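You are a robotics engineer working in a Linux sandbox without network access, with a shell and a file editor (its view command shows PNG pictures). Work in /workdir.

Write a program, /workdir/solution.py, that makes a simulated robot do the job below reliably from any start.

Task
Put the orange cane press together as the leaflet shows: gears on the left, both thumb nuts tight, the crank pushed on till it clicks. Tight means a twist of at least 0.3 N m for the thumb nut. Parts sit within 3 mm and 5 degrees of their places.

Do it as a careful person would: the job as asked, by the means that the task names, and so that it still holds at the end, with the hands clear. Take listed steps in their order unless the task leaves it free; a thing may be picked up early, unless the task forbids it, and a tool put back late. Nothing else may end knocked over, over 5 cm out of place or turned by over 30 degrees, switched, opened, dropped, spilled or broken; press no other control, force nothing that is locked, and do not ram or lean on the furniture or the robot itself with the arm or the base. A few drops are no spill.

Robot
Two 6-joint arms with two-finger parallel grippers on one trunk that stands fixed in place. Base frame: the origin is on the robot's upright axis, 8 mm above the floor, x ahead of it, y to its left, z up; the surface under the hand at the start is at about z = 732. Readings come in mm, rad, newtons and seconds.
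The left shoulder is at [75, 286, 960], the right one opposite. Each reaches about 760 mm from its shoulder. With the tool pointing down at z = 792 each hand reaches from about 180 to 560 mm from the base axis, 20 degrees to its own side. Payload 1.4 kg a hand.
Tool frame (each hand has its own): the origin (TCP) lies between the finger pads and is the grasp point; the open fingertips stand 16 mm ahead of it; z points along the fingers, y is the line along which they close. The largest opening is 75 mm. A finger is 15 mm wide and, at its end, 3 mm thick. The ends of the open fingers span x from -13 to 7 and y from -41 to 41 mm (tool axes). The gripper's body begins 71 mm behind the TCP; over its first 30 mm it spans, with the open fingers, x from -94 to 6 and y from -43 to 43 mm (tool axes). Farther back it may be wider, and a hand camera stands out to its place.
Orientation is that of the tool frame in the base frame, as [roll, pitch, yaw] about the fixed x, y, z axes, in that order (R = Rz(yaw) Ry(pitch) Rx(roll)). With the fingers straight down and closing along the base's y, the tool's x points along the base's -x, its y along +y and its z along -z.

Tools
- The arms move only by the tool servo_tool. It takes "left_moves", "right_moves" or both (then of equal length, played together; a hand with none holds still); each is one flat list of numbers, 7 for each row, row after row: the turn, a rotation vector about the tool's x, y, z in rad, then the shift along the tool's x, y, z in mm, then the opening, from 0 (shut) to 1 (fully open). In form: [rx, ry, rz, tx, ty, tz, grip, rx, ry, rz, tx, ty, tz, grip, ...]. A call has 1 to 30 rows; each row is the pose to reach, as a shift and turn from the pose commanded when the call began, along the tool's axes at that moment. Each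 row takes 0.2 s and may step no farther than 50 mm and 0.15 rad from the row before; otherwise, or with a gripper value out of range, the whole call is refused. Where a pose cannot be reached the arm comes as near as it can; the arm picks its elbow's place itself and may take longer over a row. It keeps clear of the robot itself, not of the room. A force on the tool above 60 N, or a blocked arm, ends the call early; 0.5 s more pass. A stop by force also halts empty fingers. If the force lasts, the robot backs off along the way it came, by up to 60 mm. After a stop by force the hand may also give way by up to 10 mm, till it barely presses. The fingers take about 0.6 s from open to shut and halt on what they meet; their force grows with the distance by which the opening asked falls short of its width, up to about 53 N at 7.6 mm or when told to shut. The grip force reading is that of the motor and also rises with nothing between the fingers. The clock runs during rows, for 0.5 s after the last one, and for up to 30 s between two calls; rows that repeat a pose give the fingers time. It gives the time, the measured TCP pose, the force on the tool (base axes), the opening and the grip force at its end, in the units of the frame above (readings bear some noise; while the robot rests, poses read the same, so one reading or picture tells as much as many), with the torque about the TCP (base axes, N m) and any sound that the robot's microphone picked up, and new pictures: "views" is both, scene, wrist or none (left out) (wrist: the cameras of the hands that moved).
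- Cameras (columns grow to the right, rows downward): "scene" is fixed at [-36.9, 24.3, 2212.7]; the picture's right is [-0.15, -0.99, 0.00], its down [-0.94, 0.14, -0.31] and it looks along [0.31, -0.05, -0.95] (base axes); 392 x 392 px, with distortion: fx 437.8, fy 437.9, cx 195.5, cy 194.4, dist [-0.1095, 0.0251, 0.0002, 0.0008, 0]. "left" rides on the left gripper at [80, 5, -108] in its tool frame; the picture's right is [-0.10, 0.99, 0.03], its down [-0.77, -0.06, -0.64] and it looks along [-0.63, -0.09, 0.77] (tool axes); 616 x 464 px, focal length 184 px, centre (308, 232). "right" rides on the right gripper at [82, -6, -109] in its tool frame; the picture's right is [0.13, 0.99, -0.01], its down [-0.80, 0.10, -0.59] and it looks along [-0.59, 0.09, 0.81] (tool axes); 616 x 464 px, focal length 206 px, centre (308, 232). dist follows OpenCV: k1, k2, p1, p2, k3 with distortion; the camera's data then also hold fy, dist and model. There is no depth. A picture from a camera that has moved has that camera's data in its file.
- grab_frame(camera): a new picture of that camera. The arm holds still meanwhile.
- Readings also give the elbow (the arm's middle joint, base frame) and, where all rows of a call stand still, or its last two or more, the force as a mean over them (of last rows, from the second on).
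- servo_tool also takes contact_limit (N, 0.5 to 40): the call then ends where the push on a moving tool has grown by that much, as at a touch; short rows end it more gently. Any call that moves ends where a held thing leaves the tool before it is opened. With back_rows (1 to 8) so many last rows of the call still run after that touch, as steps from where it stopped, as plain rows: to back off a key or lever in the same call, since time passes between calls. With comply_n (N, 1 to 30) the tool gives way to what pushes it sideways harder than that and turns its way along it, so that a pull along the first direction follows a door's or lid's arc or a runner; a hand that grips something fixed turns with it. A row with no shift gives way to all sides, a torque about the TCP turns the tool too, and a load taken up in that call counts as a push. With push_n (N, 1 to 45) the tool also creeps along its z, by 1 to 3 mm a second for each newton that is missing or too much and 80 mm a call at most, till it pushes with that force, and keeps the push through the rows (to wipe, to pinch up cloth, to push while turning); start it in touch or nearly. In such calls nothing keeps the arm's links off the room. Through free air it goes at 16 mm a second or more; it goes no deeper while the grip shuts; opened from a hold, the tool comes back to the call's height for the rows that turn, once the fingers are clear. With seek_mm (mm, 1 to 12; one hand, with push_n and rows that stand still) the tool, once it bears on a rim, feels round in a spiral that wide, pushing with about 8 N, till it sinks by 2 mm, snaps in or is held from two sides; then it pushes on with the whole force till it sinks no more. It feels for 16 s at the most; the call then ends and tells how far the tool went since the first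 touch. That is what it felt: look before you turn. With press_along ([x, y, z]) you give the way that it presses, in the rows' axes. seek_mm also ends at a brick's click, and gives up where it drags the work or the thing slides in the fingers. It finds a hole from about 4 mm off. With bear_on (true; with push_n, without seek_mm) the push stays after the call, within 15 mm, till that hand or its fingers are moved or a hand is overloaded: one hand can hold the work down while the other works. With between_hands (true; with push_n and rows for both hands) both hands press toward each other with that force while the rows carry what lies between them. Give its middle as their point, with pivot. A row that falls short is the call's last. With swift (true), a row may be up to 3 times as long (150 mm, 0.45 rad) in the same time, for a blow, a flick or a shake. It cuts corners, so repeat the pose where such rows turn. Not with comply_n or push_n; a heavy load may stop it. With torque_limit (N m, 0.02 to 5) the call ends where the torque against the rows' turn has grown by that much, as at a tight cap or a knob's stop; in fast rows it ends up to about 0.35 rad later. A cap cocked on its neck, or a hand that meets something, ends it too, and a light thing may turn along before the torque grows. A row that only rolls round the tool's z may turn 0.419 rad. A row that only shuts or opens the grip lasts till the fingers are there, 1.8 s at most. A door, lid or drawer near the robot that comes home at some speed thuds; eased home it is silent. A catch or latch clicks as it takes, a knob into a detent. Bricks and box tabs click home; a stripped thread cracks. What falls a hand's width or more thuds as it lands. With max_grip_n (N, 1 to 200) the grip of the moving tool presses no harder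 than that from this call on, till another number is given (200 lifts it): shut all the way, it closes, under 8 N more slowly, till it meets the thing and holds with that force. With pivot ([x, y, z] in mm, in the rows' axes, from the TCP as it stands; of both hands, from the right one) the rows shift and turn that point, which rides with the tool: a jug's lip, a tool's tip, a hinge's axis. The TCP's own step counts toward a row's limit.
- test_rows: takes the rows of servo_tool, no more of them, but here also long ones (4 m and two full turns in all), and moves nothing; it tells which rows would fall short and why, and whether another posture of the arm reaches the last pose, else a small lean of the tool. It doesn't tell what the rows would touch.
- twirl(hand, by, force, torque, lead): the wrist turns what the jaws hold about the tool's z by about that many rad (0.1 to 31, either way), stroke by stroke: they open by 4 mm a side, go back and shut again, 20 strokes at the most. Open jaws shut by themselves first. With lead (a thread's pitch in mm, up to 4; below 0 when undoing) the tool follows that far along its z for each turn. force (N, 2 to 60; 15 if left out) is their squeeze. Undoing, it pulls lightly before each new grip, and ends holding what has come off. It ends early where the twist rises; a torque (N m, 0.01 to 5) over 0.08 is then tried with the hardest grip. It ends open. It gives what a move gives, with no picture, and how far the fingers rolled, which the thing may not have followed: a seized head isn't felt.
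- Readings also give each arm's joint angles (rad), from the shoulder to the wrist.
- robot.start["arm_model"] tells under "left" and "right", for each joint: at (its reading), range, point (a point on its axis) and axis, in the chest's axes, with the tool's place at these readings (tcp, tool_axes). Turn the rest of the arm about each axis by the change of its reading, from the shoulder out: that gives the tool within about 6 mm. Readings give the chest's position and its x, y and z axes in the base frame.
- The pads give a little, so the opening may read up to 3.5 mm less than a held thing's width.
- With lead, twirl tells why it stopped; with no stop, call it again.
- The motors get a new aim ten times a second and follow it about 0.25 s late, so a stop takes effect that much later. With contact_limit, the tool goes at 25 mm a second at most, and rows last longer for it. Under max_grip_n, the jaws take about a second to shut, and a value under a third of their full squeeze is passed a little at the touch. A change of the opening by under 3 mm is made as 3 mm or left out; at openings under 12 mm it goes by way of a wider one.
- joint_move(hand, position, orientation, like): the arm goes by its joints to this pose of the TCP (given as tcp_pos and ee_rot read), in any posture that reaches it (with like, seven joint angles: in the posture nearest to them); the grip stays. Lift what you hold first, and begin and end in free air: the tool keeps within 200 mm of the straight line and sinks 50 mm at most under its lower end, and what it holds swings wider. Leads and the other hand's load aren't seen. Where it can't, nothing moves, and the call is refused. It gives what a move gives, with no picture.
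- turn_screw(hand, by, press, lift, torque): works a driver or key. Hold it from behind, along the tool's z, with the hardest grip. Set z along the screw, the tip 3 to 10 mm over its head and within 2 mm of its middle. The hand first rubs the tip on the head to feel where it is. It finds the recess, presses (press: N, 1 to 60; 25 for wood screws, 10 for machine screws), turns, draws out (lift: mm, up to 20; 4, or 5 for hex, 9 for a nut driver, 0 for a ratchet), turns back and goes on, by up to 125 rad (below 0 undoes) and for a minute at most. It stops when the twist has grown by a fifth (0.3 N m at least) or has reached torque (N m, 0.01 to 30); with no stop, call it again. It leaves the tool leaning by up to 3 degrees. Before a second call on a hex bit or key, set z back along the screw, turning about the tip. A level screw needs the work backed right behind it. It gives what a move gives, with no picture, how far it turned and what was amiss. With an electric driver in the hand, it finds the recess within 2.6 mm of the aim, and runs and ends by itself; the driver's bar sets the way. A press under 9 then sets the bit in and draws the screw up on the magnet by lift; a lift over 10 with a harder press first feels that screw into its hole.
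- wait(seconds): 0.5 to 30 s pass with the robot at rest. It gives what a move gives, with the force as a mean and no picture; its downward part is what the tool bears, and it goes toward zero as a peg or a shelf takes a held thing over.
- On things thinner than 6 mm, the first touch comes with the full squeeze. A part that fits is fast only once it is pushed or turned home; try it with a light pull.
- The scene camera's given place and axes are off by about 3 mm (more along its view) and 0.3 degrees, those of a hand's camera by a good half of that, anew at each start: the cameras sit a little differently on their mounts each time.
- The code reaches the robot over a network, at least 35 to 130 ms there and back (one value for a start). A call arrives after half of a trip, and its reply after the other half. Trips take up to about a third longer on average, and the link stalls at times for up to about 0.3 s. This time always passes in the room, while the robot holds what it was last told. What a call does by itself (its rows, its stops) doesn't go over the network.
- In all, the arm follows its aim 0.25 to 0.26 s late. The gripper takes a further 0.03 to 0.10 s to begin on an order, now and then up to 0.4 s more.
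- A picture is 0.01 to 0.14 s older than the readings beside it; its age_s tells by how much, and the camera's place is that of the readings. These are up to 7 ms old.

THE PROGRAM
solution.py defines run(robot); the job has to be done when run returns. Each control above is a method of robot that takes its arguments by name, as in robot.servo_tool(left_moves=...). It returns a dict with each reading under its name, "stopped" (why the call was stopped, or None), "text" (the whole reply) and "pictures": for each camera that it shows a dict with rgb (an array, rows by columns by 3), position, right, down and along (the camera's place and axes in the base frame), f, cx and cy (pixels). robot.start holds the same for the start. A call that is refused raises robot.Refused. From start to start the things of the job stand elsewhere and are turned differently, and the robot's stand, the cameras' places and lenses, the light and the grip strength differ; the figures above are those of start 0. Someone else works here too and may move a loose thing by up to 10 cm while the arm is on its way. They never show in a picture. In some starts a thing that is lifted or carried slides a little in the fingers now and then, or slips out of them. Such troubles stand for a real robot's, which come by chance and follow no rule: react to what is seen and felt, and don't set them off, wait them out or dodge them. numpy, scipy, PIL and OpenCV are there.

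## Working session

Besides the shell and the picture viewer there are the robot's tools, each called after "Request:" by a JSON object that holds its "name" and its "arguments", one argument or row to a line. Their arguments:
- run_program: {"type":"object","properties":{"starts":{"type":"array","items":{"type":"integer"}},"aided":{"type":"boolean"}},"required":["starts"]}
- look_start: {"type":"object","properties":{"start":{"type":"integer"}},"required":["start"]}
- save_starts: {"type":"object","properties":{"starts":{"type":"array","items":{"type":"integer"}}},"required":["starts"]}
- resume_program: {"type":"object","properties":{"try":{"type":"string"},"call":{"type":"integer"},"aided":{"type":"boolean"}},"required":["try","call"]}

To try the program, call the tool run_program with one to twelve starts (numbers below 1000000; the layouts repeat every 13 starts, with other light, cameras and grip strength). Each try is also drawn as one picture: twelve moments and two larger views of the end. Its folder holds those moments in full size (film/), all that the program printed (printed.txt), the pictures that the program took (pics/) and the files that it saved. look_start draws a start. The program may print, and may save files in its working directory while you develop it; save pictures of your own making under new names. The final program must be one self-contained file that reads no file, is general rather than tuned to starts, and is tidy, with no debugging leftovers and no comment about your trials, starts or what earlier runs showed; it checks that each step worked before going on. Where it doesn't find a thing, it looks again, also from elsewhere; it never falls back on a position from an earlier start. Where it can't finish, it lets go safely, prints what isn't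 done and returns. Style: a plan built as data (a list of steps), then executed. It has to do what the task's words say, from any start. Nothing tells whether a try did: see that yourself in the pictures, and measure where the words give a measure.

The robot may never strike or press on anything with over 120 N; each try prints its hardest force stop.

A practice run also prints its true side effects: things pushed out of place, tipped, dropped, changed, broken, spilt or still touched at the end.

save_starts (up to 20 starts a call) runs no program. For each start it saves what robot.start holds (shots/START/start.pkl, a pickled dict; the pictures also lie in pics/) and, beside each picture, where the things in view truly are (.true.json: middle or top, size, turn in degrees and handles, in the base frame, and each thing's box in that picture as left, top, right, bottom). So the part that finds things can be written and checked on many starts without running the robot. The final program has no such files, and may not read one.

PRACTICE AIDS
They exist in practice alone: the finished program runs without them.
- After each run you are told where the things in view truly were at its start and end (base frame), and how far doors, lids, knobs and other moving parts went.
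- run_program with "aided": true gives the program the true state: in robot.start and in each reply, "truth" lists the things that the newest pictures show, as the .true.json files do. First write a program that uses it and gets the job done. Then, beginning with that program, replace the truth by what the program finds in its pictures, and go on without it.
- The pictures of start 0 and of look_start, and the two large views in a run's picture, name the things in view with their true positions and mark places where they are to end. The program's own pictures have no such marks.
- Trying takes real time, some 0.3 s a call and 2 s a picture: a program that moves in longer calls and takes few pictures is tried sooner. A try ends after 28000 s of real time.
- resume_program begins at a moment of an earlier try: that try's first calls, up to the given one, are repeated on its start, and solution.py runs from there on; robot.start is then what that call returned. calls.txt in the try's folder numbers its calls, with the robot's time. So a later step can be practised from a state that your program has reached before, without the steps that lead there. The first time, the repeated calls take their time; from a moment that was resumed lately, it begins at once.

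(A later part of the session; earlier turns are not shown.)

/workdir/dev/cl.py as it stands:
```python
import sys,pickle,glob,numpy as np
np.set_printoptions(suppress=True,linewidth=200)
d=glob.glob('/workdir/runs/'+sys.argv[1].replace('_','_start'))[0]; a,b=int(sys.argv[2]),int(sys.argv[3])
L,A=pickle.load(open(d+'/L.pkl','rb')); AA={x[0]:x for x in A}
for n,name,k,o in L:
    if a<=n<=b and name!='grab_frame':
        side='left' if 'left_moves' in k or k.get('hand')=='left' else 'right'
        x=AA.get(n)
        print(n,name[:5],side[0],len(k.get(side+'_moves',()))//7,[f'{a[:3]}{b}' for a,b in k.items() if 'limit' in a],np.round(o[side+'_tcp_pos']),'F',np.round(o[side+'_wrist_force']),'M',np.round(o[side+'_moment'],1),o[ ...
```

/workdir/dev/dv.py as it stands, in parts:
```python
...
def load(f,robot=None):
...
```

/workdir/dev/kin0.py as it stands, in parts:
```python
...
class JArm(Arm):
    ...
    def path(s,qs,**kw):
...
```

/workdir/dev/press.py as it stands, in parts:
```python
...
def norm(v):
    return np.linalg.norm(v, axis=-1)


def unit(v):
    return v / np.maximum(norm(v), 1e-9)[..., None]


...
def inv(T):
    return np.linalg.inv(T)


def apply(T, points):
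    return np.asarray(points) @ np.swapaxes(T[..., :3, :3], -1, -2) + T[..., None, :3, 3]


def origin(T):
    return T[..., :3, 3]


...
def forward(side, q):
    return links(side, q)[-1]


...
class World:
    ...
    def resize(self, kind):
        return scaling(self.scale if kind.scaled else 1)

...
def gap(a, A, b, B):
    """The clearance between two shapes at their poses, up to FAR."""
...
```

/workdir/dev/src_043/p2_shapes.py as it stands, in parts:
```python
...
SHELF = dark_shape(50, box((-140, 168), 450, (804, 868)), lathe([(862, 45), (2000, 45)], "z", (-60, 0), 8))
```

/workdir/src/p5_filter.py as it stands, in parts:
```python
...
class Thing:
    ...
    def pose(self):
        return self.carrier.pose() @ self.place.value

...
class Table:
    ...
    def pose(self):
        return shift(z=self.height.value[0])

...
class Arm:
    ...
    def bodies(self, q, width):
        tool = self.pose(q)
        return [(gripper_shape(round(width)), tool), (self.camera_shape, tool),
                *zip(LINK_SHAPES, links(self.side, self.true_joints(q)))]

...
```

```bash
cd /workdir && cat src/p8_planner.py
```

```text
# ------------------------------------------------------------------------------------- planning

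FAR = 25
HAND_OVER_COST = 4.0
STROKE_STEP = 7.5 * DEG
PARKED = (-70, 290, 1040, 15)
HEEL = (-92, 0, -55, 1)


def stance(side, inwards, radius, height, tilt):
    """Joint angles for a tool place that is given round the arm's own base, in degrees and mm."""
    azimuth = SIDES[side] * inwards * DEG
    x, y, _ = arm_base(side) + radius * turn("z", azimuth)[:3, 0]
    return inverse(side, tool_pose((x, y, height), azimuth, tilt * DEG))


def gap(a, A, b, B):
    """The clearance between two shapes at their poses, up to FAR."""
    least = FAR
    for shape, other, T in ((a, b, inv(B) @ A), (b, a, inv(A) @ B)):
        points = apply(T, shape.skin)
        points = points[((points > other.low - FAR) & (points < other.high + FAR)).all(1)]
        if len(points):
            least = min(least, other.distance(points).min())
    return least


def cheapest(costs, toll, patience=40, best=np.inf):
    """About the least sum of cost and toll below `best`, and its index. Tolls are never negative and dear to work out."""
    choice = None
    for flat in np.argsort(costs, axis=None)[:patience]:
        index = np.unravel_index(flat, costs.shape)
        if costs[index] >= best - 0.3:
            break
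        total = costs[index] + toll(*index)
        if total < best:
            best, choice = total, index
    return best, choice


def raised(T, way):
    return shift(*np.moveaxis(way, -1, 0)) @ T


def way_out(tool, length=60):
    """The way by which a tool leaves a thing on the table: half upwards, half backwards."""
    return length * unit(Z - tool[..., :3, 2])


class Room:
    """What an arm has to keep clear of while the other one is parked, or at the postures `beside` it."""

    def __init__(self, world, hand, ignored=None, beside=None):
        self.hand, self.floor, self.tolls = hand, origin(world.table.pose())[2], {}
        self.load = [(thing.kind.bulk, inv(hand.pose()) @ world.body(thing)) for thing in world.things if thing.carrier is hand]
        self.obstacles = [(SHELF, np.eye(4))] + [(thing.kind.bulk, world.body(thing)) for thing in world.things
                                                 if thing.carrier is not hand and thing is not ignored]
        self.obstacles += [body for q in beside or [stance(hand.partner.side, *PARKED)] for body in hand.partner.bodies(q, FULL_OPENING)]
        corners = [apply(T, shape.corners) for shape, T in self.obstacles]
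        self.low, self.high = np.array([c.min(0) for c in corners]), np.array([c.max(0) for c in corners])

    def clearance(self, bodies):
        """The least gap between these bodies and any obstacle, and their height over the table."""
        least, lowest = FAR, np.inf
        for shape, T in bodies:
            corners = apply(T, shape.corners)
            lowest = min(lowest, corners[:, 2].min())
            for i in np.flatnonzero(((corners.max(0) > self.low - FAR) & (corners.min(0) < self.high + FAR)).all(1)):
                if least > 0:
                    least = min(least, gap(shape, T, *self.obstacles[i]))
        return least, lowest - self.floor

    def arm_clearance(self, q, opening, load=()):
        """The same for the arm at a posture. The robot keeps off its shelf as if the fingers were fully open."""
        tool = self.hand.pose(q)
        least, height = self.clearance(self.hand.bodies(q, opening) + [(shape, tool @ T) for shape, T in load])
        return min(least, gap(gripper_shape(FULL_OPENING), forward(self.hand.side, q), SHELF, np.eye(4))), height

    def strain(self, tools, ways):
        """The cost of standing at these tool poses and at the ends of their ways; infinite out of reach."""
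        hand, ways = self.hand, np.broadcast_to(ways, origin(tools).shape)
        cost = np.full(tools.shape[:-2], np.inf)
        heights = tools[..., 2, :] @ np.c_[hand.bracket.value[:, 3], HEEL] - self.floor
        able = (tools[..., 2, 2] < -0.3) & (heights > (22, 3)).all(-1) & (norm(origin(tools) - arm_base(hand.side)) < 770)
        if able.any():
            spare = np.minimum(*(leeway(hand.joints(T, 1)) for T in (tools[able], raised(tools[able], ways[able]))))
            cost[able] = np.where(spare > 0.035, 0.06 / spare, np.inf) + 14 * (1 + tools[able][:, 2, 2])**2
            for T in hand.tried:
                cost[able] += 3 * np.exp(-np.square((tools[able] - T) / (0.6, 0.6, 0.6, 50)).sum((1, 2)))
        return cost

    def crowding(self, tool, way, opening):
        """The cost of how close the arm comes to things on a straight way; infinite if it touches."""
        key = np.r_[tool[:3, :3].ravel() * 50, origin(tool), way, opening].round().astype(int).tobytes()
        if key not in self.tolls:
            least = FAR
            for q in self.hand.joints(raised(tool, way * np.linspace(0, 1, 1 + math.ceil(norm(way) / 25))[:, None])):
                if least > 1:
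                    clear, height = self.arm_clearance(q, opening)
                    least = min(least, clear, 4 * height)
            self.tolls[key] = 8 / min(least, 12) - 8 / 12 if least > 1 else np.inf
        return self.tolls[key]

    def freedom(self, q, opening):
        clear, height = self.arm_clearance(q, opening, self.load)
        return min(clear, height / 3)

    def escapes(self, q):
        """Postures above or behind q, for a route to pass."""
        T = forward(self.hand.side, q)
        near = [q] + [inverse(self.hand.side, raised(T, way)) for way in (50 * Z, 110 * Z, -60 * T[:3, 2], -130 * T[:3, 2])]
        found = np.array([p - (0, lift, 0, 0, 0, 0) for p in near for lift in (0, 0.12, 0.3, 0.55)])[1:]
        return found[leeway(found) > 0.02]

    def route(self, goal, opening, caution=0.7):
        """Joint waypoints from where the arm is to the goal, ever clearer of everything away from the ends."""
        ends = np.array([self.hand.q, goal])
        nodes = np.vstack([ends, *map(self.escapes, ends)])
        at_ends = np.array([self.freedom(q, opening) for q in ends])

        def passable(q):
            allowed = (np.minimum(at_ends - 1.5, caution * at_ends) + 0.2 * caution**2 * norm((q - ends) * LEVERS)).min()
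            return self.freedom(q, opening) > min(allowed, FAR - 3)

        nodes = nodes[[passable(q) for q in nodes]]
        lengths = norm((nodes[:, None] - nodes) * LEVERS) + 20
        tested = set()
        while True:
            total, before = dijkstra(lengths, indices=1, return_predecessors=True)
            if np.isinf(total[0]) and caution > 0.3:
                return self.route(goal, opening, 0.6 * caution)
            if np.isinf(total[0]):
                raise Setback("there is no clear way for the arm")
            way = [0]
            while way[-1] != 1:
                a, b = way[-1], before[way[-1]]
                if (a, b) not in tested and not all(map(passable, np.linspace(nodes[a], nodes[b], 2 + int(lengths[a, b] / 22))[1:-1])):
                    lengths[a, b] = lengths[b, a] = np.inf
                    break
                tested.add((a, b))
                way.append(b)
            else:
                return nodes[way[1:]]


def insight(shape, eye, bodies):
    """How sharply the edges seen from an eye fix the pose of a shape. Eye and bodies are given in its frame."""
    edges = shape.edges_seen(eye, 100)
    edges = edges[in_sight(eye, edges[:, 0], bodies)]
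    rays = edges[:, 0] - eye
    across = np.cross(rays, edges[:, 1])
    slope = np.c_[unit(across), np.cross(edges[:, 0] - shape.centre, unit(across)) / shape.radius]
    return slope.T * (5e6 * edges[:, 4, 2] * norm(across) / norm(rays)**4) @ slope


def best_view(world, hand, thing, beside=None):
    """The tool pose from which a hand's camera adds most to what the other hand's camera sees of a thing."""
    room, shape, body = Room(world, hand, beside=beside), thing.kind.shape, world.body(thing)
    middle = apply(body, [shape.centre])[0]
    bearing = math.atan2(*(middle - arm_base(hand.side))[1::-1])
    aside, above, far = grid(np.arange(-100, 101, 20) * DEG, np.array([8, 25, 45, 65]) * DEG, (130, 170, 220, 290, 380))
    eyes = middle + origin(turn("z", bearing + aside) @ turn("y", above) @ shift(-far))
    aside, tilt, roll = grid((-0.5, 0, 0.5), (0.1, 0.45, 0.8), np.arange(-1.5, 1.6, 0.5))
    attitudes = tool_pose((0, 0, 0), bearing + aside, tilt, roll)
    tools = raised(attitudes, eyes[:, None] - origin(attitudes @ hand.lens))
    middles = apply(inv(tools), [middle]).reshape(-1, 3)
    framed = (unit(apply(inv(hand.lens), middles))[:, 2] > 0.8) & ~gripper_shape(FULL_OPENING).hides(origin(hand.lens), middles, 15)
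    costs = np.where(framed.reshape(len(eyes), -1), room.strain(tools, 0 * Z) / 3, np.inf)
    others = [(other.kind.shape, world.body(other)) for other in world.things if other is not thing]
    others = [(other, inv(body) @ T, 0.5) for other, T in others + hand.partner.bodies(hand.partner.q, hand.partner.width) * bool(beside)]
    known = np.eye(6) / 25 + 0.2 * bool(beside) * insight(shape, origin(inv(body) @ hand.partner.pose() @ hand.partner.lens), ())
    for i in np.flatnonzero(np.isfinite(costs.min(1))):
        costs[i] += 3 * math.log(np.trace(inv(known + insight(shape, apply(inv(body), eyes[i:i + 1])[0], others))))
    _, choice = cheapest(costs, lambda *i: np.inf if room.freedom(hand.joints(tools[i]), FULL_OPENING) < FAR - 1 else 0, 2000)
    if choice is None:
        raise Setback(f"the {thing.kind.name} cannot be looked at")
    return tools[choice]


def best_stroke(world, seat, nut):
    """The hand and its tool poses, in the frame of a nut's seat, for the easiest clockwise stroke about the stud."""
    holds = world.sized(np.array([T for T, _, _ in grips((0, 0, 13), ALONG_Y, NUT_WIDTH)]))
    tools = turn("z", -STROKE_STEP * np.arange(72)) @ holds[:, None]
    rooms = [Room(world, hand, nut) for hand in world.arms]
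    strains = np.array([room.strain(seat @ tools, 14 * Z) for room in rooms])
    counts = np.arange(5, 26, 4)
    costs = np.array([[strains[..., first:first + count].mean(-1) + 60 / count for first in range(48)] for count in counts])

    def toll(length, first, h, hold):
        start = seat @ tools[hold, first:first + 1]
        if np.isinf(rooms[h].strain(start, THREAD_LENGTH * Z + way_out(start, 35))[0]):
            return np.inf
        return max(rooms[h].crowding(seat @ tool, 0 * Z, NUT_WIDTH + 16) for tool in tools[hold, first:first + counts[length]:2]) / 2

    _, choice = cheapest(costs, toll, 1500)
    if choice is None:
        raise Setback("the nut cannot be turned")
    length, first, h, hold = choice
    return world.arms[h], tools[hold, first:first + counts[length]]


def best_fingerhold(world, thing, way):
    """The hand, and the tool pose with its shut fingertips on top of a thing, to drag it a way without upsetting it."""
    body, shape = world.body(thing), thing.kind.shape
    rooms = [Room(world, hand, thing) for hand in world.arms]
    middle = apply(body, [shape.centre])[0]
    points = apply(body, shape.faces[0][shape.faces[1] @ body[2, :3] > 0.7])
    loaded = points + 0.25 * (points[:, 2:] - rooms[0].floor) * unit(way)
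    which, tilt, roll = grid(np.arange(len(points)), np.arange(-12, 70, 8) * DEG, np.arange(-90, 91, 45) * DEG)
    tools = np.array([tool_pose(points[which].T, math.atan2(*(middle - arm_base(side))[1::-1]), tilt, roll) for side in SIDES]) @ shift(z=-2 * PAD)
    strains = np.array([room.strain(T, 40 * Z) + room.strain(raised(T, way), 50 * Z) for room, T in zip(rooms, tools)])

    def toll(h, i):
        if gap(gripper_shape(0), raised(tools[h, i], 7 * Z), shape, body) < 2:
            return np.inf
        return rooms[h].crowding(tools[h, i], way, 0) + rooms[h].crowding(raised(tools[h, i], 45 * Z), way, 0)

    _, choice = cheapest(strains / 2 + 6 * (norm((loaded[which] - middle)[:, :2]) / shape.radius)**2, toll, 1500)
    return choice and (world.arms[choice[0]], tools[choice])


def free_spots(world, thing, rests):
    """Poses for a thing on bare table in front of the robot, and what each costs."""
    kind, bare = thing.kind, world.table_top & (world.trust == 1)
    for other in world.things:
        if other is not thing:
            plan = cell(apply(world.body(other), other.kind.bulk.corners))
            cv2.fillConvexPoly(bare, cv2.convexHull(plan.round().astype(np.int32)), 0)
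    x, y, yaw = grid(np.arange(280, 620, 20), np.arange(-440, 450, 20), np.arange(0, 360, 30) * DEG)
    poses, prices = [], []
    for rest in map(world.sized, rests):
        places = shift(x, y) @ turn("z", yaw) @ shift(*-apply(rest, [kind.shape.centre])[0, :2]) @ rest
        spare = sample(depth_in(bare), cell(apply(places, kind.bulk.skin[::4]))).min(1)
        costs = np.where(spare > 15, 35 / np.clip(spare, 1, 70), np.inf) + np.hypot(x - 380, y) / 300
        for _ in range(100 if len(rests) < 3 else 48):
            i = costs.argmin()
            poses.append(world.table.pose() @ places[i])
            prices.append(costs[i])
            costs[(np.hypot(x - x[i], y - y[i]) < 85) & (yaw == yaw[i])] = np.inf
    return np.array(poses), np.array(prices)


def opening_for(width):
    return min(width + 18, FULL_OPENING)


class Planner:
    """Chooses hands, grips and, where need be, spots to set a thing down on its way to a step's seat.

    `lying` is what it should cost to finish by each hand, from each spot, with each grip.
    """

    def __init__(self, world, step):
        self.world, self.step = world, step
        poses, widths, self.grip_costs = map(np.array, zip(*step.kind.grips))
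        self.grips, self.widths = world.sized(poses), widths * world.scale
        self.rooms = self.seat_costs = self.spots = self.prices = self.tips = self.lying = None

    def best_seat(self, room, grip, width):
        """The cost and the number of the easiest release."""
        step, frame = self.step, self.world.frame.pose()
        ways = (step.entry + step.hover - step.drops)[:, None] * self.world.scale * (frame[:3, :3] @ step.direction)
        tools = frame @ shift(step.shove) @ self.world.sized(step.releases) @ grip
        return cheapest(step.drops / 20 + room.strain(tools, ways), lambda i: room.crowding(tools[i], ways[i], width + 6))

    def prospects(self, thing):
        """What it should cost to finish once either hand holds the thing by each grip."""
        self.rooms = [Room(self.world, hand, thing) for hand in self.world.arms]
        if self.seat_costs is None or np.isinf(self.seat_costs).all():
            self.seat_costs = np.array([[self.best_seat(room, *grip)[0] for grip in zip(self.grips, self.widths)] for room in self.rooms])
        if np.isinf(self.seat_costs).all():
            raise Setback("the seat is out of reach")
        kind, pose = thing.kind, thing.pose() if thing.carrier is self.world.table else thing.home
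        rests, self.tips = kind.falls if kind in (GREEN, BLUE) else kind.rests, np.zeros(1)
        if kind.tip and pose[2, 2] < 0.9:
            rests, self.tips = kind.rests + kind.falls, np.array([0, -kind.tip, kind.tip])
        self.spots, self.prices = free_spots(self.world, thing, rests)
        strains = np.array([self.laying(room, self.grips)[1] for room in self.rooms])
        held = self.seat_costs
        for _ in range(4):
            self.lying = (self.prices + HAND_OVER_COST)[:, None] + strains[..., 0] + (self.grip_costs + held)[:, None]
            held = np.minimum(self.seat_costs, (strains.min(-1) + self.lying.min((0, 2))[:, None]).min(1))
        return held

    def laying(self, room, grips):
        """The tool poses that set the thing down, by spot, grip and how far it is tipped, and their costs."""
        tipped = grips[:, None] @ shift(z=PAD) @ turn("y", self.tips) @ shift(z=-PAD)
        tools = shift(z=12 * np.abs(self.tips)) @ self.spots[:, None, None] @ tipped
        return tools, room.strain(tools, 45 * Z) + 2 * np.abs(self.tips)

    def pick_toll(self, rooms, pose, h, g):
        tool = pose @ self.grips[g]
        return rooms[h].crowding(tool, way_out(tool), opening_for(self.widths[g]))

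    def best_spot(self, room, grip, width, limit, patience):
        """The cost to finish by way of the best spot, if it is below the limit, and that spot with its tool pose."""
        (tools, strains), hoped = self.laying(room, grip[None]), self.lying.min((0, 2))

        def toll(i, *how):
            crowding = room.crowding(tools[i][how], way_out(tools[i][how]), opening_for(width))
            if np.isinf(crowding):
                return crowding
            return crowding + cheapest(self.lying[:, i], functools.partial(self.pick_toll, self.rooms, self.spots[i]), 20)[0] - hoped[i]

        cost, choice = cheapest(hoped[:, None, None] + strains, toll, patience, limit)
        return cost, choice and (self.spots[choice[0]], tools[choice])

    def best_grip(self, thing, favourites=()):
        """The hand, its tool pose, the grip and its width by which to pick the thing up, or None."""
        kind, held = thing.kind, self.prospects(thing)
        poses = thing.pose() @ turn("z", np.array(kind.turns))
        tools = poses[:, None] @ self.grips
        rooms = [Room(self.world, hand) for hand in self.world.arms]
        strains = [room.strain(tools, way_out(tools)) + (room.hand not in favourites) / 2 for room in rooms]

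        def toll(h, t, g):
            crowding = self.pick_toll(rooms, poses[t], h, g)
            if np.isinf(crowding):
                return crowding
            return crowding + self.best_spot(self.rooms[h], self.grips[g], self.widths[g], self.seat_costs[h, g], 8)[0] - held[h, g]

        _, choice = cheapest((held + self.grip_costs)[:, None] + kind.turn_cost * np.abs(kind.turns)[:, None] + strains, toll, 1500)
        return choice and (self.world.arms[choice[0]], tools[choice[1:]], self.grips[choice[2]], self.widths[choice[2]])

    def best_pull(self, thing):
        """The hand, its tool pose and the straight way by which to drag a thing to where it is easier to grip."""
        world, (bearing, length) = self.world, grid(ANY_TURN, (40, 80, 120))
        ways = length[:, None] * turn("z", bearing)[:, :3, 0]
        ends = apply(world.body(thing), [thing.kind.shape.centre]) + ways
        costs = length / 100 + (norm(ends[:, None] - origin(self.spots)) / 50 + self.prices).min(1)
        costs[sample(depth_in(world.table_top & (AREA_X > 200)), cell(ends)[None])[0] < 40] = np.inf

        def toll(i):
            path = raised(world.body(thing), np.arange(20, length[i] + 11, 10)[:, None] * unit(ways[i]))
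            clear = self.rooms[0].clearance([(thing.kind.bulk, T) for T in path])[0]
            if clear < 4 or not best_fingerhold(world, thing, ways[i]):
                return np.inf
            pose = raised(thing.pose(), ways[i])
            strains = np.array([room.strain(pose @ self.grips, 45 * Z) for room in self.rooms])
            return 12 / clear + cheapest(strains, functools.partial(self.pick_toll, self.rooms, pose), best=5)[0]

        _, choice = cheapest(costs, toll, len(ways))
        if choice is None:
            raise Setback(f"the {thing.kind.name} is out of reach")
        return *best_fingerhold(world, thing, ways[choice]), ways[choice]

    def best_place(self, thing):
        """Where the hand that holds the thing should put it: the number of a release, or else a spot on the table."""
        self.prospects(thing)
        hand, grip = thing.carrier, inv(thing.place.value)
        room = self.rooms[self.world.arms.index(hand)]
        seat_cost, seat = self.best_seat(room, grip, hand.width)
        _, spot = self.best_spot(room, grip, hand.width, seat_cost - 2, 100)
        if spot:
            return None, spot
        if not seat:
            raise Setback(f"there is no place to put the {thing.kind.name}")
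        self.seat_costs = None
        return seat[0], None
```

```bash
cd /workdir && for s in 156 158 159 173 202; do dev/lg 044_start$s 'XXXX' | grep -B5 "did not get to" | grep -v "grip [0-9]\|^--\| t=" | cut -c1-130; done
```

```text
 [96] tried 0.68 frame 0.72 moved [-0.5 -1.5 0.8 0.2 1.8 0.1] true [458.2 -155.5 730.3]
 [96-96] locate 0.68
 [101-105] settle 1.2 [-1.6 -1.8 1.7 -0.1 0.2 0.2] F[-4 0 6]
 [105-109] settle 3.7 [-1.8 -1.8 4.8 -0.2 0.3 0.4] F[-8 0 13]
juice pan: the fingers did not get to the juice pan
 [565-565] best_grip right at [604 -367 763] turn 0 tilt 13
 [567] confirm 0.66 frame 0.62 moved [0.3 -0.6 0.5 0 0 -0.2] true [494.9 -151.7 730.6]
 [568-572] settle 1.3 [-0.9 0.6 5.2 0.2 -0.7 0.5] F[1 0 0]
 [572-576] settle 4.0 [-4.7 -0.2 -5.1 0.1 -0.2 0.1] F[-1 0 0]
blue gear roller: the fingers did not get to the blue gear roller
 [81-81] best_grip left at [331 186 736] turn 0 tilt 30
 [83] confirm 0.72 frame 0.65 moved [0.6 -0.5 0 0 0 0.2] true [456.9 -96.1 736.9]
 [84-88] settle 20.2 [-30.3 11.9 8.4 5.2 13.8 -0.6] F[1 1 8]
 [88-92] settle 18.3 [-36.6 13.7 3.7 6.5 17.6 -0.7] F[3 0 9]
left brass bearing: the fingers did not get to the brass bearing
 [94-94] best_grip left at [332 186 735] turn 0 tilt 30
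 [96] confirm 0.71 frame 0.63 moved [0 -1 0 0 0 -0.1] true [456.9 -95.4 736.9]
 [97-101] settle 20.2 [-30.3 11.2 8 5 13.8 -0.5] F[3 -1 10]
 [101-105] settle 11.9 [-23.7 8.3 4.7 5.3 14.3 -1.5] F[-1 0 1]
left brass bearing: the fingers did not get to the brass bearing
 [129-129] best_grip left at [357 -191 773] turn -0 tilt 21
 [131] confirm 0.57 frame -1.00 moved [1.1 -0.9 -0.3 0.1 0 0.1] true [355.9 58.3 740.2]
 [132-133] settle 0.5 [-0.1 -0.7 -0.7 0.1 0.4 -0.2] F[-2 3 0]
 [133-137] settle 6.5 [3.3 -6.4 8.5 -0.4 -0.1 0] F[-1 2 1]
green gear roller: the fingers did not get to the green gear roller
 [100-100] best_grip left at [304 -178 733] turn -0 tilt 40
 [102] confirm 0.61 frame 0.56 moved [0.3 -0.1 0.1 0 0 -0.7] true [401.6 -166.2 734.4]
 [103-103] settle 0.5 [-0.8 -0.8 1.7 0 -0.3 -0.1] F[-2 2 2]
 [103-107] settle 3.6 [0.1 -0.4 4.7 0 -0.4 0.2] F[-3 3 6]
left brass bearing: the fingers did not get to the brass bearing
 [815-815] best_grip left at [261 -79 750] turn 75 tilt 20
 [820] tried 0.79 frame 0.62 moved [-0.2 -0.5 0.1 0 0 -0.7] true [401.7 -167.1 733.7]
 [821-821] settle 0.9 [0.8 -1.4 2 -0.1 -0.2 0.2] F[-2 2 1]
 [821-825] settle 4.3 [1.1 -1.4 5.6 0 -0.2 0.5] F[0 3 4]
right thumb nut: the fingers did not get to the thumb nut
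 [827-827] best_grip right at [260 -79 750] turn 45 tilt 20
 [832] tried 0.81 frame 0.61 moved [0.4 0.4 0.2 0 0 1] true [401.3 -167.5 733.5]
 [833-836] settle 0.3 [-0.4 0 0.8 0.4 -0.3 0.5] F[0 0 0]
 [836-840] settle 3.3 [-0.6 0 4.3 0.5 -0.3 0.4] F[0 1 4]
right thumb nut: the fingers did not get to the thumb nut
```

```bash
cd /workdir && python3 dev/cl.py 044_158 567 577; python3 dev/cl.py 044_173 131 138; python3 dev/cl.py 044_159 82 86; ls runs/044_start159 runs/044_start159/film | head -40 | tr '\n' ' '; python3 - <<'E'
import cv2,numpy as np
d='/workdir/runs/044_start159/raw/'
a=cv2.imread(d+'83.png'); import glob,os
n=sorted(int(os.path.basename(f)[:-4]) for f in glob.glob(d+'*.png'))
b=cv2.resize(cv2.imread(d+f'{n[0]}.png'),(464,464))
cv2.imwrite('/workdir/pics/m.png',np.hstack([a,b]))
E
```

```text
568 servo r 7 [] [ 597. -370.  774.] F [-2. -0.  1.] M [0. 0. 0.] 63.7 lead [ 0.4  1.3 -0.  -0.4  0.2  0.5] 
569 servo r 3 [] [ 600. -370.  775.] F [-1.  0. -1.] M [ 0. -0.  0.] 63.7 lead [ 0.2 -0.6  0.2 -0.2  0.2  0.3] 
570 servo r 3 [] [ 600. -370.  776.] F [ 3. -1. -1.] M [0. 0. 0.] 63.7 lead [ 0.1 -0.7  0.3 -0.3  0.1  0.2] 
571 servo r 3 [] [ 599. -368.  775.] F [ 1.  0. -1.] M [ 0. -0.  0.] 63.7 lead [-0.  -0.5 -0.8  0.5  0.1 -0.1] 
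572 servo r 3 [] [ 601. -368.  785.] F [ 1. -0.  0.] M [ 0. -0.  0.] 63.7 lead [-0.   0.4 -0.6  0.2  0.2  0.1] 
573 servo r 3 [] [ 603. -369.  780.] F [-0.  1.  1.] M [0. 0. 0.] 63.7 lead [-0.   0.4 -0.2  0.4  0.1  0.2] 
574 servo r 3 [] [ 600. -369.  777.] F [-3.  0. -0.] M [ 0. -0. -0.] 63.7 lead [ 0.   0.4 -0.5  0.3  0.2 -0.1] 
575 servo r 3 [] [ 597. -370.  771.] F [ 4. -1.  0.] M [ 0.  0. -0.] 63.7 lead [ 0.1  0.2 -1.1  0.6  0.1 -0.2] 
576 servo r 3 [] [ 597. -369.  771.] F [-1.  0.  0.] M [ 0. -0.  0.] 63.7 lead [ 0.1 -0.2 -0.  -0.1  0.1  0. ] 
577 servo r 3 [] [ 597. -370.  770.] F [ 1.  0. -0.] M [-0.  0. -0.] 63.7 lead [ 0.1 -0.2  0.2  0.1  0.2  0. ] 
132 servo l 7 [] [ 360. -187.  791.] F [-2.  5. -0.] M [0. 0. 0.] 59.1 lead [-0.3  1.1 -0.4 -0.7 -0.2 -0.3] 
133 servo l 3 [] [ 358. -186.  789.] F [-2.  3.  0.] M [0. 0. 0.] 59.1 lead [-0.1 -0.6  1.  -0.5  0.   0.1] 
134 servo l 3 [] [ 359. -188.  791.] F [-2.  4. -1.] M [-0.  0. -0.] 59.1 lead [-0.1 -0.1  0.9 -0.6  0.1  0.1] 
135 servo l 3 [] [ 362. -192.  798.] F [-2.  3.  1.] M [-0.  0. -0.] 59.1 lead [-0.  -0.4  2.9 -1.4 -0.1  0.1] 
136 servo l 3 [] [ 359. -188.  790.] F [-2.  3. -0.] M [-0.  0. -0.] 59.1 lead [-0.  -0.3  1.1 -0.8  0.1 -0.1] 
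137 servo l 3 [] [ 361. -191.  794.] F [-1.  2.  1.] M [-0.  0. -0.] 59.1 lead [-0.  -0.2  1.7 -0.7  0.1  0.1] 
138 servo l 3 [] [ 362. -193.  796.] F [-2.  2. -2.] M [ 0. -0.  0.] 59.1 lead [-0.  -0.3  0.7 -0.6  0.1  0. ] 
82 servo l 30 [] [291. 211. 801.] F [ 1. -0. -0.] M [0. 0. 0.] 75.0 lead [-0.4 -0.8  0.6 -0.5 -0.5  0.4] 
84 servo l 14 [] [280. 215. 767.] F [10. -3. 55.] M [ 3.1  7.2 -0.2] 42.0 lead [  0.1   4.3   4.5 -20.9  -0.7   0.1] 
85 servo l 3 [] [279. 212. 766.] F [2. 1. 8.] M [ 0.5  1.1 -0. ] 42.0 lead [-0.1  0.4  1.  -3.6  0.1  0.4] 
86 servo l 3 [] [278. 213. 765.] F [ 2.  0. 10.] M [ 0.5  1.3 -0.1] 42.0 lead [-0.   0.7  0.6 -2.7  0.   0.4] 
runs/044_start159: L.pkl calls.txt film film.png log.txt ov pics printed.txt raw s129.pkl s136.pkl s143.pkl s153.pkl s168.pkl s172.pkl s183.pkl s190.pkl s198.pkl s213.pkl s217.pkl s225.pkl s244.pkl s247.pkl s255.pkl s269.pkl s27.pkl s272.pkl s282.pkl s290.pkl s300.pkl s313.pkl s316.pkl s327.pkl s347.pkl s35.pkl s351.pkl s359.pkl s367.pkl s374.pkl 
```

View /workdir/pics/m.png

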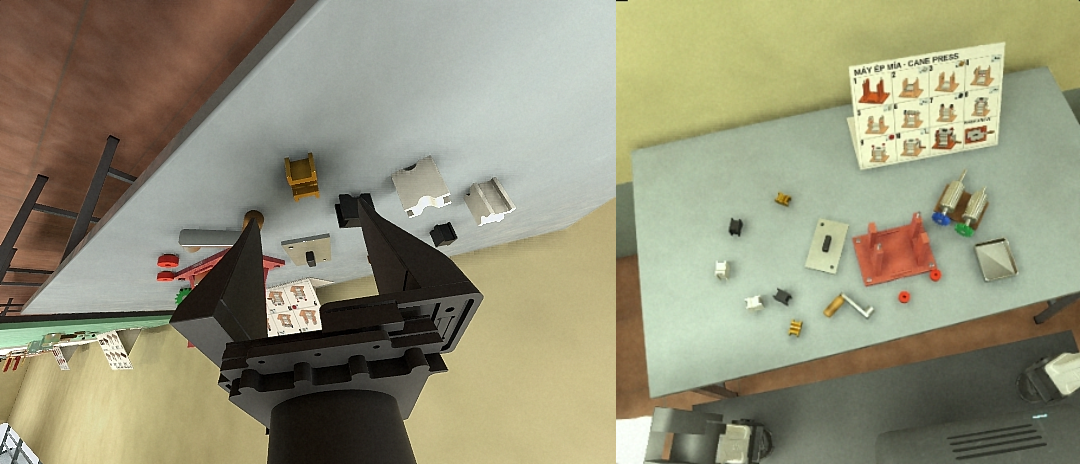

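```bash
cd /workdir && cat src/p6_world.py
```

```text
# ------------------------------------------------------------------------------------ the world

UNSEEN, LIKELY, FAIR, SURE = -1.0, 0.36, 0.4, 0.55
CELL = 4
AREA_X, AREA_Y = np.meshgrid(np.arange(120, 1040, CELL), np.arange(-700, 700, CELL), indexing="ij")
TABLE_MIDDLE = dark_shape(50, box((260, 760), 480, (-1, 0)))


def overall(ratings):
    return np.mean([rating for rating in ratings if rating > UNSEEN] or UNSEEN)


def depth_in(region):
    """How far each cell lies inside the region."""
    return CELL * cv2.distanceTransform(region.astype(np.uint8), cv2.DIST_L2, 5)


def around(T, radius):
    return np.hypot(AREA_X - T[0, 3], AREA_Y - T[1, 3]) < radius


def cell(points):
    """Column and row of points in the maps of the table."""
    return (points[..., 1::-1] - (AREA_Y[0, 0], AREA_X[0, 0])) / CELL


def stencil(points):
    """A filter that answers where the plan of these points is filled and its surroundings are not."""
    half = int(np.abs(points[:, :2]).max() / CELL) + 7
    cells = np.round(points[:, 1::-1] / CELL).astype(np.int32) + half
    filled = np.zeros((2 * half + 1,) * 2)
    filled[cells[:, 1], cells[:, 0]] = 1
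    around = np.abs(depth_in(1 - cv2.fillConvexPoly(0 * filled, cv2.convexHull(cells), 1)) - 14) < 7
    return filled / filled.sum() - 0.8 * around / around.sum()


class World:
    """All that is known of the table, the things on it and the arms."""

    def __init__(self, belief, arms, scene_picture):
        self.belief, self.arms = belief, arms
        self.table = Table(belief)
        self.size = belief.add([1.0], spread(0.04))
        self.scene_camera = belief.add(camera_pose(scene_picture), twist_spread((2.5, 2.5, 5), 0.3 * DEG))
        self.things, self.frame = [], None
        self.table_top, self.trust = np.ones(AREA_X.shape, np.uint8), np.ones(AREA_X.shape)

    @property
    def scale(self):
        return self.size.value[0]

    def sized(self, T, power=1):
        """A pose of the design at the size of this press."""
        return scaling(self.scale**power) @ T @ scaling(self.scale**-power)

    def resize(self, kind):
        return scaling(self.scale if kind.scaled else 1)

    def body(self, thing):
        return thing.pose() @ self.resize(thing.kind)

    def scene_view(self, picture):
        stances = [(arm, arm.q, arm.width) for arm in self.arms]

        def blockers():
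            return [(SHELF, np.eye(4), 5)] + [(shape, T, 10) for arm, q, width in stances for shape, T in arm.bodies(q, width)]

        return self.coloured(View(picture, lambda: self.scene_camera.value, [self.scene_camera], blockers))

    def hand_view(self, arm, picture):
        return self.coloured(arm.view(picture))

    def coloured(self, view):
        view.learn_colours(view.cover([(TABLE_MIDDLE, self.table.pose())]) & self.open_pixels(view))
        return view

    def open_pixels(self, view):
        """The pixels that neither the robot nor a known thing fills."""
        bodies = [body[:2] for body in view.blockers()] + [(thing.kind.bulk, self.body(thing)) for thing in self.things]
        return 1 - cv2.dilate(view.cover(bodies), np.ones((3, 3)))

    def blockers(self, view, subject):
        """What may hide the subject, as (shape, pose in the camera, margin)."""
        things = [(thing.kind.shape, self.body(thing), 0.3) for thing in self.things if thing is not subject]
        return [(shape, inv(view.pose()) @ T, margin) for shape, T, margin in view.blockers() + things]

    def observe(self, view, thing, least=LIKELY):
        """Fits a thing to a view and gives the fit's rating. Learns from the fit if it is at least that good."""
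        def in_camera():
            return inv(view.pose()) @ thing.pose()

        shape, C, resize, bodies = thing.kind.shape, in_camera(), scaling(self.scale), self.blockers(view, thing)
        outline = Outline(view, shape, C @ resize, bodies, 250)
        if outline.share(C @ resize) < 0.12:
            return UNSEEN
        slope = self.belief.slope(lambda: np.r_[untwist(inv(C) @ in_camera()), math.log(self.scale)],
                                  view.unknowns + thing.unknowns() + [self.size])
        prior = slope @ self.belief.covariance @ slope.T + spread([0.1 + 0.15 / outline.pixels_per_mm] * 3,
                                                                  [0.15 / shape.radius] * 3, 0.3 / shape.radius / outline.pixels_per_mm)
        rough = search(lambda v, mm: outline.rate(C @ twist(v) @ resize, blur_for(mm * outline.pixels_per_mm)),
                       prior[:6, :6], shape.radius)
        edges = Outline(view, shape, C @ twist(rough) @ resize, bodies, 900).edges * np.array([self.scale] * 2 + [1] * 3)[:, None]
        if len(edges) < 12:
            return UNSEEN
        change, posterior = fit_edges(view, edges, C, np.r_[rough, 0], prior)
        fitted = C @ twist(change[:6]) @ scaling(self.scale * (1 + change[6]))
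        outline = Outline(view, shape, fitted, bodies, 400)
        if change @ inv(prior) @ change > 60 or not outline.share(fitted):
            return 0.0
        rating = outline.verdict(fitted)
        if rating >= least:
            self.belief.learn(slope, prior, change, posterior)
        return rating

    def slid(self, views, thing, slack):
        """The twist of a thing, within about the slack, that suits all the views together."""
        outlines, poses = [], [inv(view.pose()) @ thing.pose() for view in views]
        for view, C in zip(views, poses):
            outlines.append(Outline(view, thing.kind.shape, C @ scaling(self.scale), self.blockers(view, thing), 200))

        def rate(twists, mm):
            return sum(outline.rate(C @ twist(twists) @ scaling(self.scale), blur_for(mm * outline.pixels_per_mm))
                       for outline, C in zip(outlines, poses))

        return twist(search(rate, slack, thing.kind.shape.radius, 500))

    def best_fit(self, views, thing, allow, always=0):
        """Fits a thing after allowing for multiples of some error; a larger one has to pay by a better rating.

        Those over `always` are tried only in doubt. Tells whether any fit was good.
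        """
        start, best, found = self.belief.state(), -np.inf, None
        for multiple, price in ((0, 0.0), (8, 0.035), (18, 0.07)):
            if multiple <= always or UNSEEN < best < SURE:
                self.belief.restore(start)
                allow(multiple)
                ratings = [self.observe(view, thing, FAIR) for view in views]
                if overall(ratings) - price > best:
                    best, found = overall(ratings) - price, self.belief.state() if max(ratings) >= FAIR else None
        self.belief.restore(found or start)
        return found is not None

    def track(self, views, thing, slack):
        """Fits a thing that may have slid."""
        def allow(multiple):
            if multiple:
                thing.place.value = thing.place.value @ self.slid(views, thing, multiple**2 * slack)
            self.belief.loosen(thing.place, (9 if multiple else 1) * slack)

        return self.best_fit(views, thing, allow, 8)

    def take_bearings(self, view, arm):
        """Learns where an arm is from how its camera sees the frame."""
        self.best_fit([view], self.frame, lambda multiple: self.belief.loosen(arm.offsets, spread([0.06 * DEG * multiple] * 6)))

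    def top_view(self, views, masks, colour, height):
        """How much the views agree that the colour is there, for each cell at a height over the table."""
        cells = np.dstack([AREA_X, AREA_Y, np.full(AREA_X.shape, height)])
        total, count = 0.0, 0.3
        for view, mask in zip(views, masks):
            points = apply(inv(view.pose()) @ self.table.pose(), cells)
            uv = view.project(points)
            seen = sample(mask, uv) * (points[..., 2] > 50)
            total += seen * (1 - view.colour("table", uv) if colour == "other" else 1 + view.colour(colour, uv)) / 2
            count += seen
        return total / count

    def find_table_top(self, views):
        """The table top is the largest patch of its grey with the gaps closed; the leaflet hides a corner."""
        grey = self.top_view(views, [self.open_pixels(view) for view in views], "table", 0) > 0.45
        grey = cv2.morphologyEx(grey.astype(np.uint8), cv2.MORPH_OPEN, np.ones((7, 7)))
        _, patches, sizes, _ = cv2.connectedComponentsWithStats(grey)
        largest = (patches == 1 + sizes[1:, cv2.CC_STAT_AREA].argmax()).astype(np.uint8)
        hull = cv2.fillConvexPoly(0 * largest, cv2.convexHull(cv2.findNonZero(largest)), 1)
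        self.table_top = (depth_in(depth_in(1 - largest) < 150) > 160) & hull
        self.discover(views, LEAFLET, (depth_in(1 - self.table_top) > 40) & (AREA_X > origin(self.frame.pose())[0]))

    def likely_places(self, views, masks, kind, region, rests):
        """(merit, pose) pairs at which the plan of a thing matches the top views, best first."""
        found = []
        for rest in map(self.sized, rests):
            shape, T = kind.shape, rest @ self.resize(kind)
            points, _, colours = shape.faces
            layers = [("other", shape.skin)] + [(name, points[colours == name]) for name in np.setdiff1d(colours, PLAIN)]
            layers = [(name, apply(T, points)[apply(T, points)[:, 2] < 60]) for name, points in layers]
            tops = [self.top_view(views, masks, name, points[:, 2].mean()) for name, points in layers]
            for yaw in np.arange(0, max(kind.period, 0.1), 15 * DEG) - kind.period / 2:
                merit = region * np.mean([cv2.filter2D(top, -1, stencil(apply(turn("z", yaw), points)))
                                          for top, (_, points) in zip(tops, layers)], 0)
                for _ in range(3):
                    i = np.unravel_index(merit.argmax(), merit.shape)
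                    found.append((merit[i], shift(AREA_X[i], AREA_Y[i]) @ turn("z", yaw) @ rest))
                    merit[around(shift(AREA_X[i], AREA_Y[i]), 30)] = 0
        found.sort(key=lambda pair: -pair[0])
        return [pair for pair in found[:24] if pair[0] > max(0.6 * found[0][0], 0.05)]

    def rater(self, views, masks, kind, T):
        """A function that rates twists of the pose T, about the table's axes, in all views."""
        shape, resize, seen = kind.shape, self.resize(kind), []
        for view, mask in zip(views, masks):
            to_camera = inv(view.pose()) @ self.table.pose()
            middle = apply(to_camera @ T, [shape.centre])
            if middle[0, 2] > 50 and (shape.radius > 150 or view.contains(view.project(middle))[0]):
                outline = Outline(view, shape, to_camera @ T @ resize, (), 100, mask)
                seen.append((outline, to_camera @ shift(*origin(T)), min(1, 2 * outline.pixels_per_mm)))
        rest = shift(*-origin(T)) @ T @ resize
        whole = 0.3 + sum(weight * (0.25 + 0.75 * outline.share(C @ rest)) for outline, C, weight in seen)

        def rate(twists, mm):
            return sum((weight * outline.rate(C @ twist(twists) @ rest, blur_for(mm * outline.pixels_per_mm))
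                        for outline, C, weight in seen), np.zeros(len(twists))) / whole

        return rate

    def best_place(self, views, kind, region, rests):
        """The rating and the pose of what looks most like a thing of this kind that isn't known yet."""
        masks = [self.open_pixels(view) for view in views]
        slack = 3 + 0.04 * kind.shape.radius
        best, place = -1, None
        for merit, T in self.likely_places(views, masks, kind, region, rests):
            T = displaced(T, search(self.rater(views, masks, kind, T), spread(slack, slack, 0, 0, 0, 0.1), kind.shape.radius, 60))
            rating = merit / 2 + self.rater(views, masks, kind, T)(np.zeros((1, 6)), 0)[0]
            if rating > best:
                best, place = rating, T
        return best, place

    def discover(self, views, kind, region, rests=None):
        rating, place = self.best_place(views, kind, region, rests or kind.rests)
        if rating <= 0.2:
            return None
        self.things.append(Thing(kind, self.table, self.belief.add(place, self.lying(place))))
        return self.things[-1]

    def locate(self, views, thing, places, covariance):
        """Fits a thing to the views at each of these places and keeps the best one; the first is favoured."""
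        def tried(place, least=np.inf):
            self.belief.reset(thing.place, place, covariance(place))
            return overall([self.observe(view, thing, least) for view in views])

        ratings = [tried(place) + 0.06 * (k == 0) for k, place in enumerate(places)]
        return tried(places[np.argmax(ratings) if max(ratings) >= LIKELY else 0], LIKELY)

    def confirm(self, view, thing):
        """Looks for a thing at its place and, if in doubt, around it. Gives the rating of the better find."""
        kind, old = thing.kind, thing.place.value
        self.belief.loosen(thing.place, self.lying(old, 3, 0.08))
        rating = UNSEEN if thing.has_fallen else self.observe(view, thing, SURE)
        if rating >= SURE:
            return rating
        self.things.remove(thing)
        places = [self.best_place([view], kind, around(old, 130), [rest])[1] for rest in kind.rests + kind.falls]
        self.things.append(thing)
        return self.locate([view], thing, [old] + [place for place in places if place is not None], self.lying)

    def loose_things(self):
        return [thing for thing in self.things if thing.kind.grips and thing.carrier is self.table]

    def forget(self, thing):
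        self.things.remove(thing)
        self.belief.remove(thing.place)

    def hand_over(self, thing, carrier, place, covariance):
        thing.carrier = carrier
        self.belief.reset(thing.place, place, covariance)

    def find(self, kind):
        return [thing for thing in self.things if thing.kind is kind]

    def find_rest(self, views):
        """The rollers hide most of their rest, so it is looked for beside each of them."""
        masks = [self.open_pixels(view) for view in views]
        places = [roller.place.value @ shift(side * REST_SPACING, 0, -roller.place.value[2, 3])
                  for roller in self.find(GREEN) + self.find(BLUE) for side in (-1, 1)]
        if places:
            place = max(places, key=lambda T: self.rater(views, masks, REST, T)(np.zeros((1, 6)), 8)[0])
            self.things.append(Thing(REST, self.table, self.belief.add(place, self.lying(place))))

    @staticmethod
    def lying(T, mm=5.0, rad=0.12):
        """Covariance of a thing that lies on the table at about the pose T."""
        return twist_spread((mm, mm, mm * (0.04 + 0.006 * T[2, 3])), (rad / 40, rad / 40, rad), inv(T) @ shift(*origin(T)))
```

```bash
cd /workdir && grep -n "SHELF\|CAMERA" src/p2_shapes.py src/p5_filter.py; sed -n '/^def gripper_shape/,/^$/p' src/p2_shapes.py; sed -n '/def bodies/,/^$/p' src/p5_filter.py; sed -n '/^class Arm/,/def take/p' src/p5_filter.py; cat dev/dv.py | head -40; cat > dev/t10.py <<'E'
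from dv import *
class R: Refused=Exception
w,i,n=load('/workdir/runs/044_start159/s81.pkl',R())
L,A=pickle.load(open('/workdir/runs/044_start159/L.pkl','rb'))
h=w.hands[0]
for x in A:
    if 82<=x[0]<=106 and x[1]=='left':
        q=x[3]; T=h.pose(q); F,M=x[4],x[5]*1000
        s=''
        if norm(F)>6:
            r=np.cross(F,M)/(F@F); pts=origin(forward('left',q))+r+np.outer(np.arange(-200,200,1),unit(F)); p=pts[np.abs(pts[:,2]-868).argmin()]
            s=f'line at z868 {p.round()} tool {apply(inv(T),[p])[0].round()}'
        print(x[0],origin(T).round(),[round(gap(sh,B,SHELF,np.eye(4))) for sh,B in h.bodies(q,x[6])],F.round(),s)
print(h.bracket.value.round(2))
E
cd dev && python3 t10.py
```

```text
src/p2_shapes.py:208:SHELF = dark_shape(50, box((-140, 168), 450, (804, 868)), lathe([(862, 45), (2000, 45)], "z", (-60, 0), 8))
src/p5_filter.py:205:            return [(gripper_shape(round(width)), tool(), 1.5), (SHELF, np.eye(4), 5)] + others
def gripper_shape(opening):
    """Fingers and gripper body in the tool frame, at an opening in whole mm."""
    solids = [box((-84, -4), 43, (-84, -69)), box((-92, 6), opening / 2 + 24, (-71, -58)),
              box((-94, -70), 16, (-104, -71)), lathe([(-84, 29), (-190, 29)], "z", (-44, 0), 12)]
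    tip, neck, root = [(-3, 2, 16), (4, 2, 16)], [(6, 8, -12), (-26, 8, -12)], [(-50, 17, -36), (-50, 24, -58)]
    for side in (-1, 1):
        for piece in (tip + neck, neck + root + [(6, 24, -58)], root + [(-92, 24, -55), (-92, 24, -58)]):
            solids.append(np.array([(x, side * (opening / 2 + y), z) for x, thick, z in piece for y in (0, thick)]))
    return Shape([("dark", solid) for solid in solids], 7)

    def bodies(self, q, width):
        tool = self.pose(q)
        return [(gripper_shape(round(width)), tool), (self.camera_shape, tool),
                *zip(LINK_SHAPES, links(self.side, self.true_joints(q)))]

class Arm:
    """Where an arm truly is, given its readings: the joints are off, sag, and the tool sits askew.

    What that leaves unexplained is `stray`; it holds near the pose of the last picture and fades with the way.
    """
    STRAY = twist_spread(1.0, 0.3 * DEG)

    def __init__(self, side, belief, reading, picture):
        self.side, self.belief, self.partner = side, belief, None
        self.take(reading)
        self.offsets = belief.add(np.zeros(6), spread([0.025] * 6))
        self.sag = belief.add(np.zeros(6), spread(0, 0.015, 0.015, 0.03, 0, 0))
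        self.skew = belief.add(np.eye(4), twist_spread(2, 0.035))
        self.lens = lens = inv(forward(side, self.q)) @ camera_pose(picture)
        self.bracket = belief.add(lens, twist_spread(1.3, 0.2 * DEG))
        self.stray, self.stray_q, self.old_strays = belief.add(np.zeros(6), self.STRAY), self.q, []
        stalk_end = apply(lens, box(5, 5, (-18, -8)))
        self.camera_shape = dark_shape(8, apply(lens, box(13, 13, (-24, 1))), np.vstack([stalk_end, box((-20, -15), 5, (-123, -112))]))

    def take(self, reading):
import types,io,press,pickle,glob,time,sys,os
os.environ['OPENBLAS_NUM_THREADS']='1'
from press import *
np.set_printoptions(precision=2,suppress=True,linewidth=200)
def draw(view,items,sc=2,crop=None,size=None,up=True):
    im=cv2.resize((255*(view.rgb[...,::-1]/255.)**0.8).astype(np.uint8),None,fx=sc,fy=sc,interpolation=cv2.INTER_CUBIC); first=None
    for k,it in enumerate(items):
        sh,T=it[:2]; C=inv(view.pose())@T; e=sh.edges_seen(origin(inv(C)),2000); P=apply(C,e[:,0])
        if len(it)>2 and isinstance(it[2],list): P=P[in_sight(np.zeros(3),P,it[2])]
        uv=view.project(P); uv=uv[(P[:,2]>10)&view.contains(uv)]
        if first is None: first=uv
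        for p in uv: cv2.circle(im,tuple(np.round(((p+.5)*sc-.5)*16).astype(int)),12,(255,0,255) if k==0 else (255,255,0),-1,cv2.LINE_AA,4)
    if crop and len(first):
        c=(first.min(0)+first.max(0))/2; r=max((first.max(0)-first.min(0)).max()/2+crop,25)
        im=cv2.warpAffine(im,np.array([[1,0,(r-c[0])*sc],[0,1,(r-c[1])*sc]]),(int(2*r*sc),)*2)
    if size: im=cv2.resize(im,size,interpolation=cv2.INTER_AREA)
    return np.ascontiguousarray(im[::-1,::-1]) if view.distortion is None and up else im
def mont(ims,cols,f='/workdir/pics/m.png'):
    ims=list(ims)
    while len(ims)%cols: ims.append(ims[0]*0)
    cv2.imwrite(f,np.vstack([np.hstack(ims[i:i+cols]) for i in range(0,len(ims),cols)]))
def label(im,t): cv2.putText(im,t,(3,14),0,.5,(0,0,0),3); cv2.putText(im,t,(3,14),0,.5,(0,255,255),1); return im
def centre(w,t): return apply(w.body(t),[t.kind.shape.centre])[0]
def terr(w,t,truth):
    c=centre(w,t); m=[x for x in truth if t.kind.name in x['name']]
    if not m: return None,None
    x=min(m,key=lambda x:norm(c-x['centre'])); return c-x['centre'],(heading(t.pose())/DEG-x['yaw']+45)%90-45

class Pk(pickle.Pickler):
    def persistent_id(s,o):
        if isinstance(o,Kind): return o.name
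        if isinstance(o,types.SimpleNamespace) or type(o).__name__=='Proxy': return 'robot'
def save(o,f): Pk(open(f,'wb')).dump(o)
def load(f,robot=None):
    u=pickle.Unpickler(open(f,'rb')); K={k.name:k for k in vars(press).values() if isinstance(k,Kind)}; K['robot']=robot
    class U(pickle.Unpickler):
        def persistent_load(s,n): return K[n]
    o=U(open(f,'rb')).load(); w=o[0] if isinstance(o,tuple) else o; W=getattr(w,'world',w)
    if not hasattr(W.arms[0],'partner'):
        W.arms[0].partner,W.arms[1].partner=W.arms[::-1]
82 [308. 197. 812.] [25, 7, 25, 25, 25] [ 1. -0. -0.] 
84 [298. 201. 774.] [25, 9, 25, 25, 25] [10. -3. 55.] line at z868 [166. 266. 868.] tool [ 110.    4. -137.]
85 [298. 198. 772.] [25, 12, 25, 25, 25] [2. 1. 8.] line at z868 [172. 275. 868.] tool [ 112.   13. -135.]
86 [297. 199. 770.] [25, 12, 25, 25, 25] [ 2.  0. 10.] line at z868 [167. 267. 868.] tool [ 113.    3. -136.]
87 [296. 200. 769.] [25, 12, 25, 25, 25] [ 4. -0.  8.] line at z868 [154. 275. 868.] tool [ 128.    5. -139.]
88 [296. 200. 768.] [25, 12, 25, 25, 25] [1. 1. 8.] line at z868 [146. 275. 868.] tool [ 135.    2. -141.]
89 [294. 200. 765.] [25, 12, 25, 25, 25] [ 3. -1. 11.] line at z868 [167. 268. 868.] tool [ 114.    4. -135.]
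90 [292. 201. 763.] [25, 12, 25, 25, 25] [ 2.  0. 10.] line at z868 [144. 276. 868.] tool [ 138.    1. -140.]
91 [290. 201. 760.] [25, 12, 25, 25, 25] [ 6. -1. 10.] line at z868 [180. 266. 868.] tool [ 103.    8. -132.]
92 [290. 202. 759.] [25, 12, 25, 25, 25] [ 3. -0.  9.] line at z868 [158. 271. 868.] tool [ 124.    3. -136.]
93 [290. 202. 759.] [25, 12, 25, 25, 25] [2. 0. 3.] 
94 [311. 196. 813.] [25, 9, 25, 25, 25] [ 2. -1. -0.] 
95 [311. 194. 815.] [25, 10, 25, 25, 25] [-1.  1. -1.] 
97 [298. 199. 775.] [25, 8, 25, 25, 25] [ 9. -4. 56.] line at z868 [166. 265. 868.] tool [ 110.    4. -136.]
98 [299. 196. 773.] [25, 12, 25, 25, 25] [ 3. -1.  7.] line at z868 [189. 262. 868.] tool [  92.    9. -129.]
99 [298. 198. 771.] [25, 12, 25, 25, 25] [ 2. -1. 11.] line at z868 [158. 270. 868.] tool [ 123.    3. -138.]
100 [296. 198. 769.] [25, 12, 25, 25, 25] [ 3. -1. 10.] line at z868 [157. 272. 868.] tool [ 125.    5. -139.]
101 [296. 198. 768.] [25, 12, 25, 25, 25] [ 3. -1. 10.] line at z868 [155. 267. 868.] tool [ 125.   -1. -138.]
102 [294. 198. 765.] [25, 12, 25, 25, 25] [ 4. -1. 12.] line at z868 [160. 268. 868.] tool [ 121.    2. -137.]
103 [292. 200. 762.] [25, 12, 25, 25, 25] [ 4. -0. 12.] line at z868 [159. 270. 868.] tool [ 122.    3. -136.]
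104 [290. 199. 760.] [25, 12, 25, 25, 25] [ 3. -1.  9.] line at z868 [156. 272. 868.] tool [ 127.    4. -137.]
105 [303. 195. 760.] [25, 20, 25, 25, 25] [-1.  0.  1.] 
106 [303. 195. 760.] [25, 21, 25, 25, 25] [-0.  0.  0.] 
[[  -0.18   -0.79   -0.59   75.91]
 [   0.98   -0.17   -0.07    8.36]
 [  -0.05   -0.59    0.81 -108.21]
 [   0.      0.      0.      1.  ]]
```

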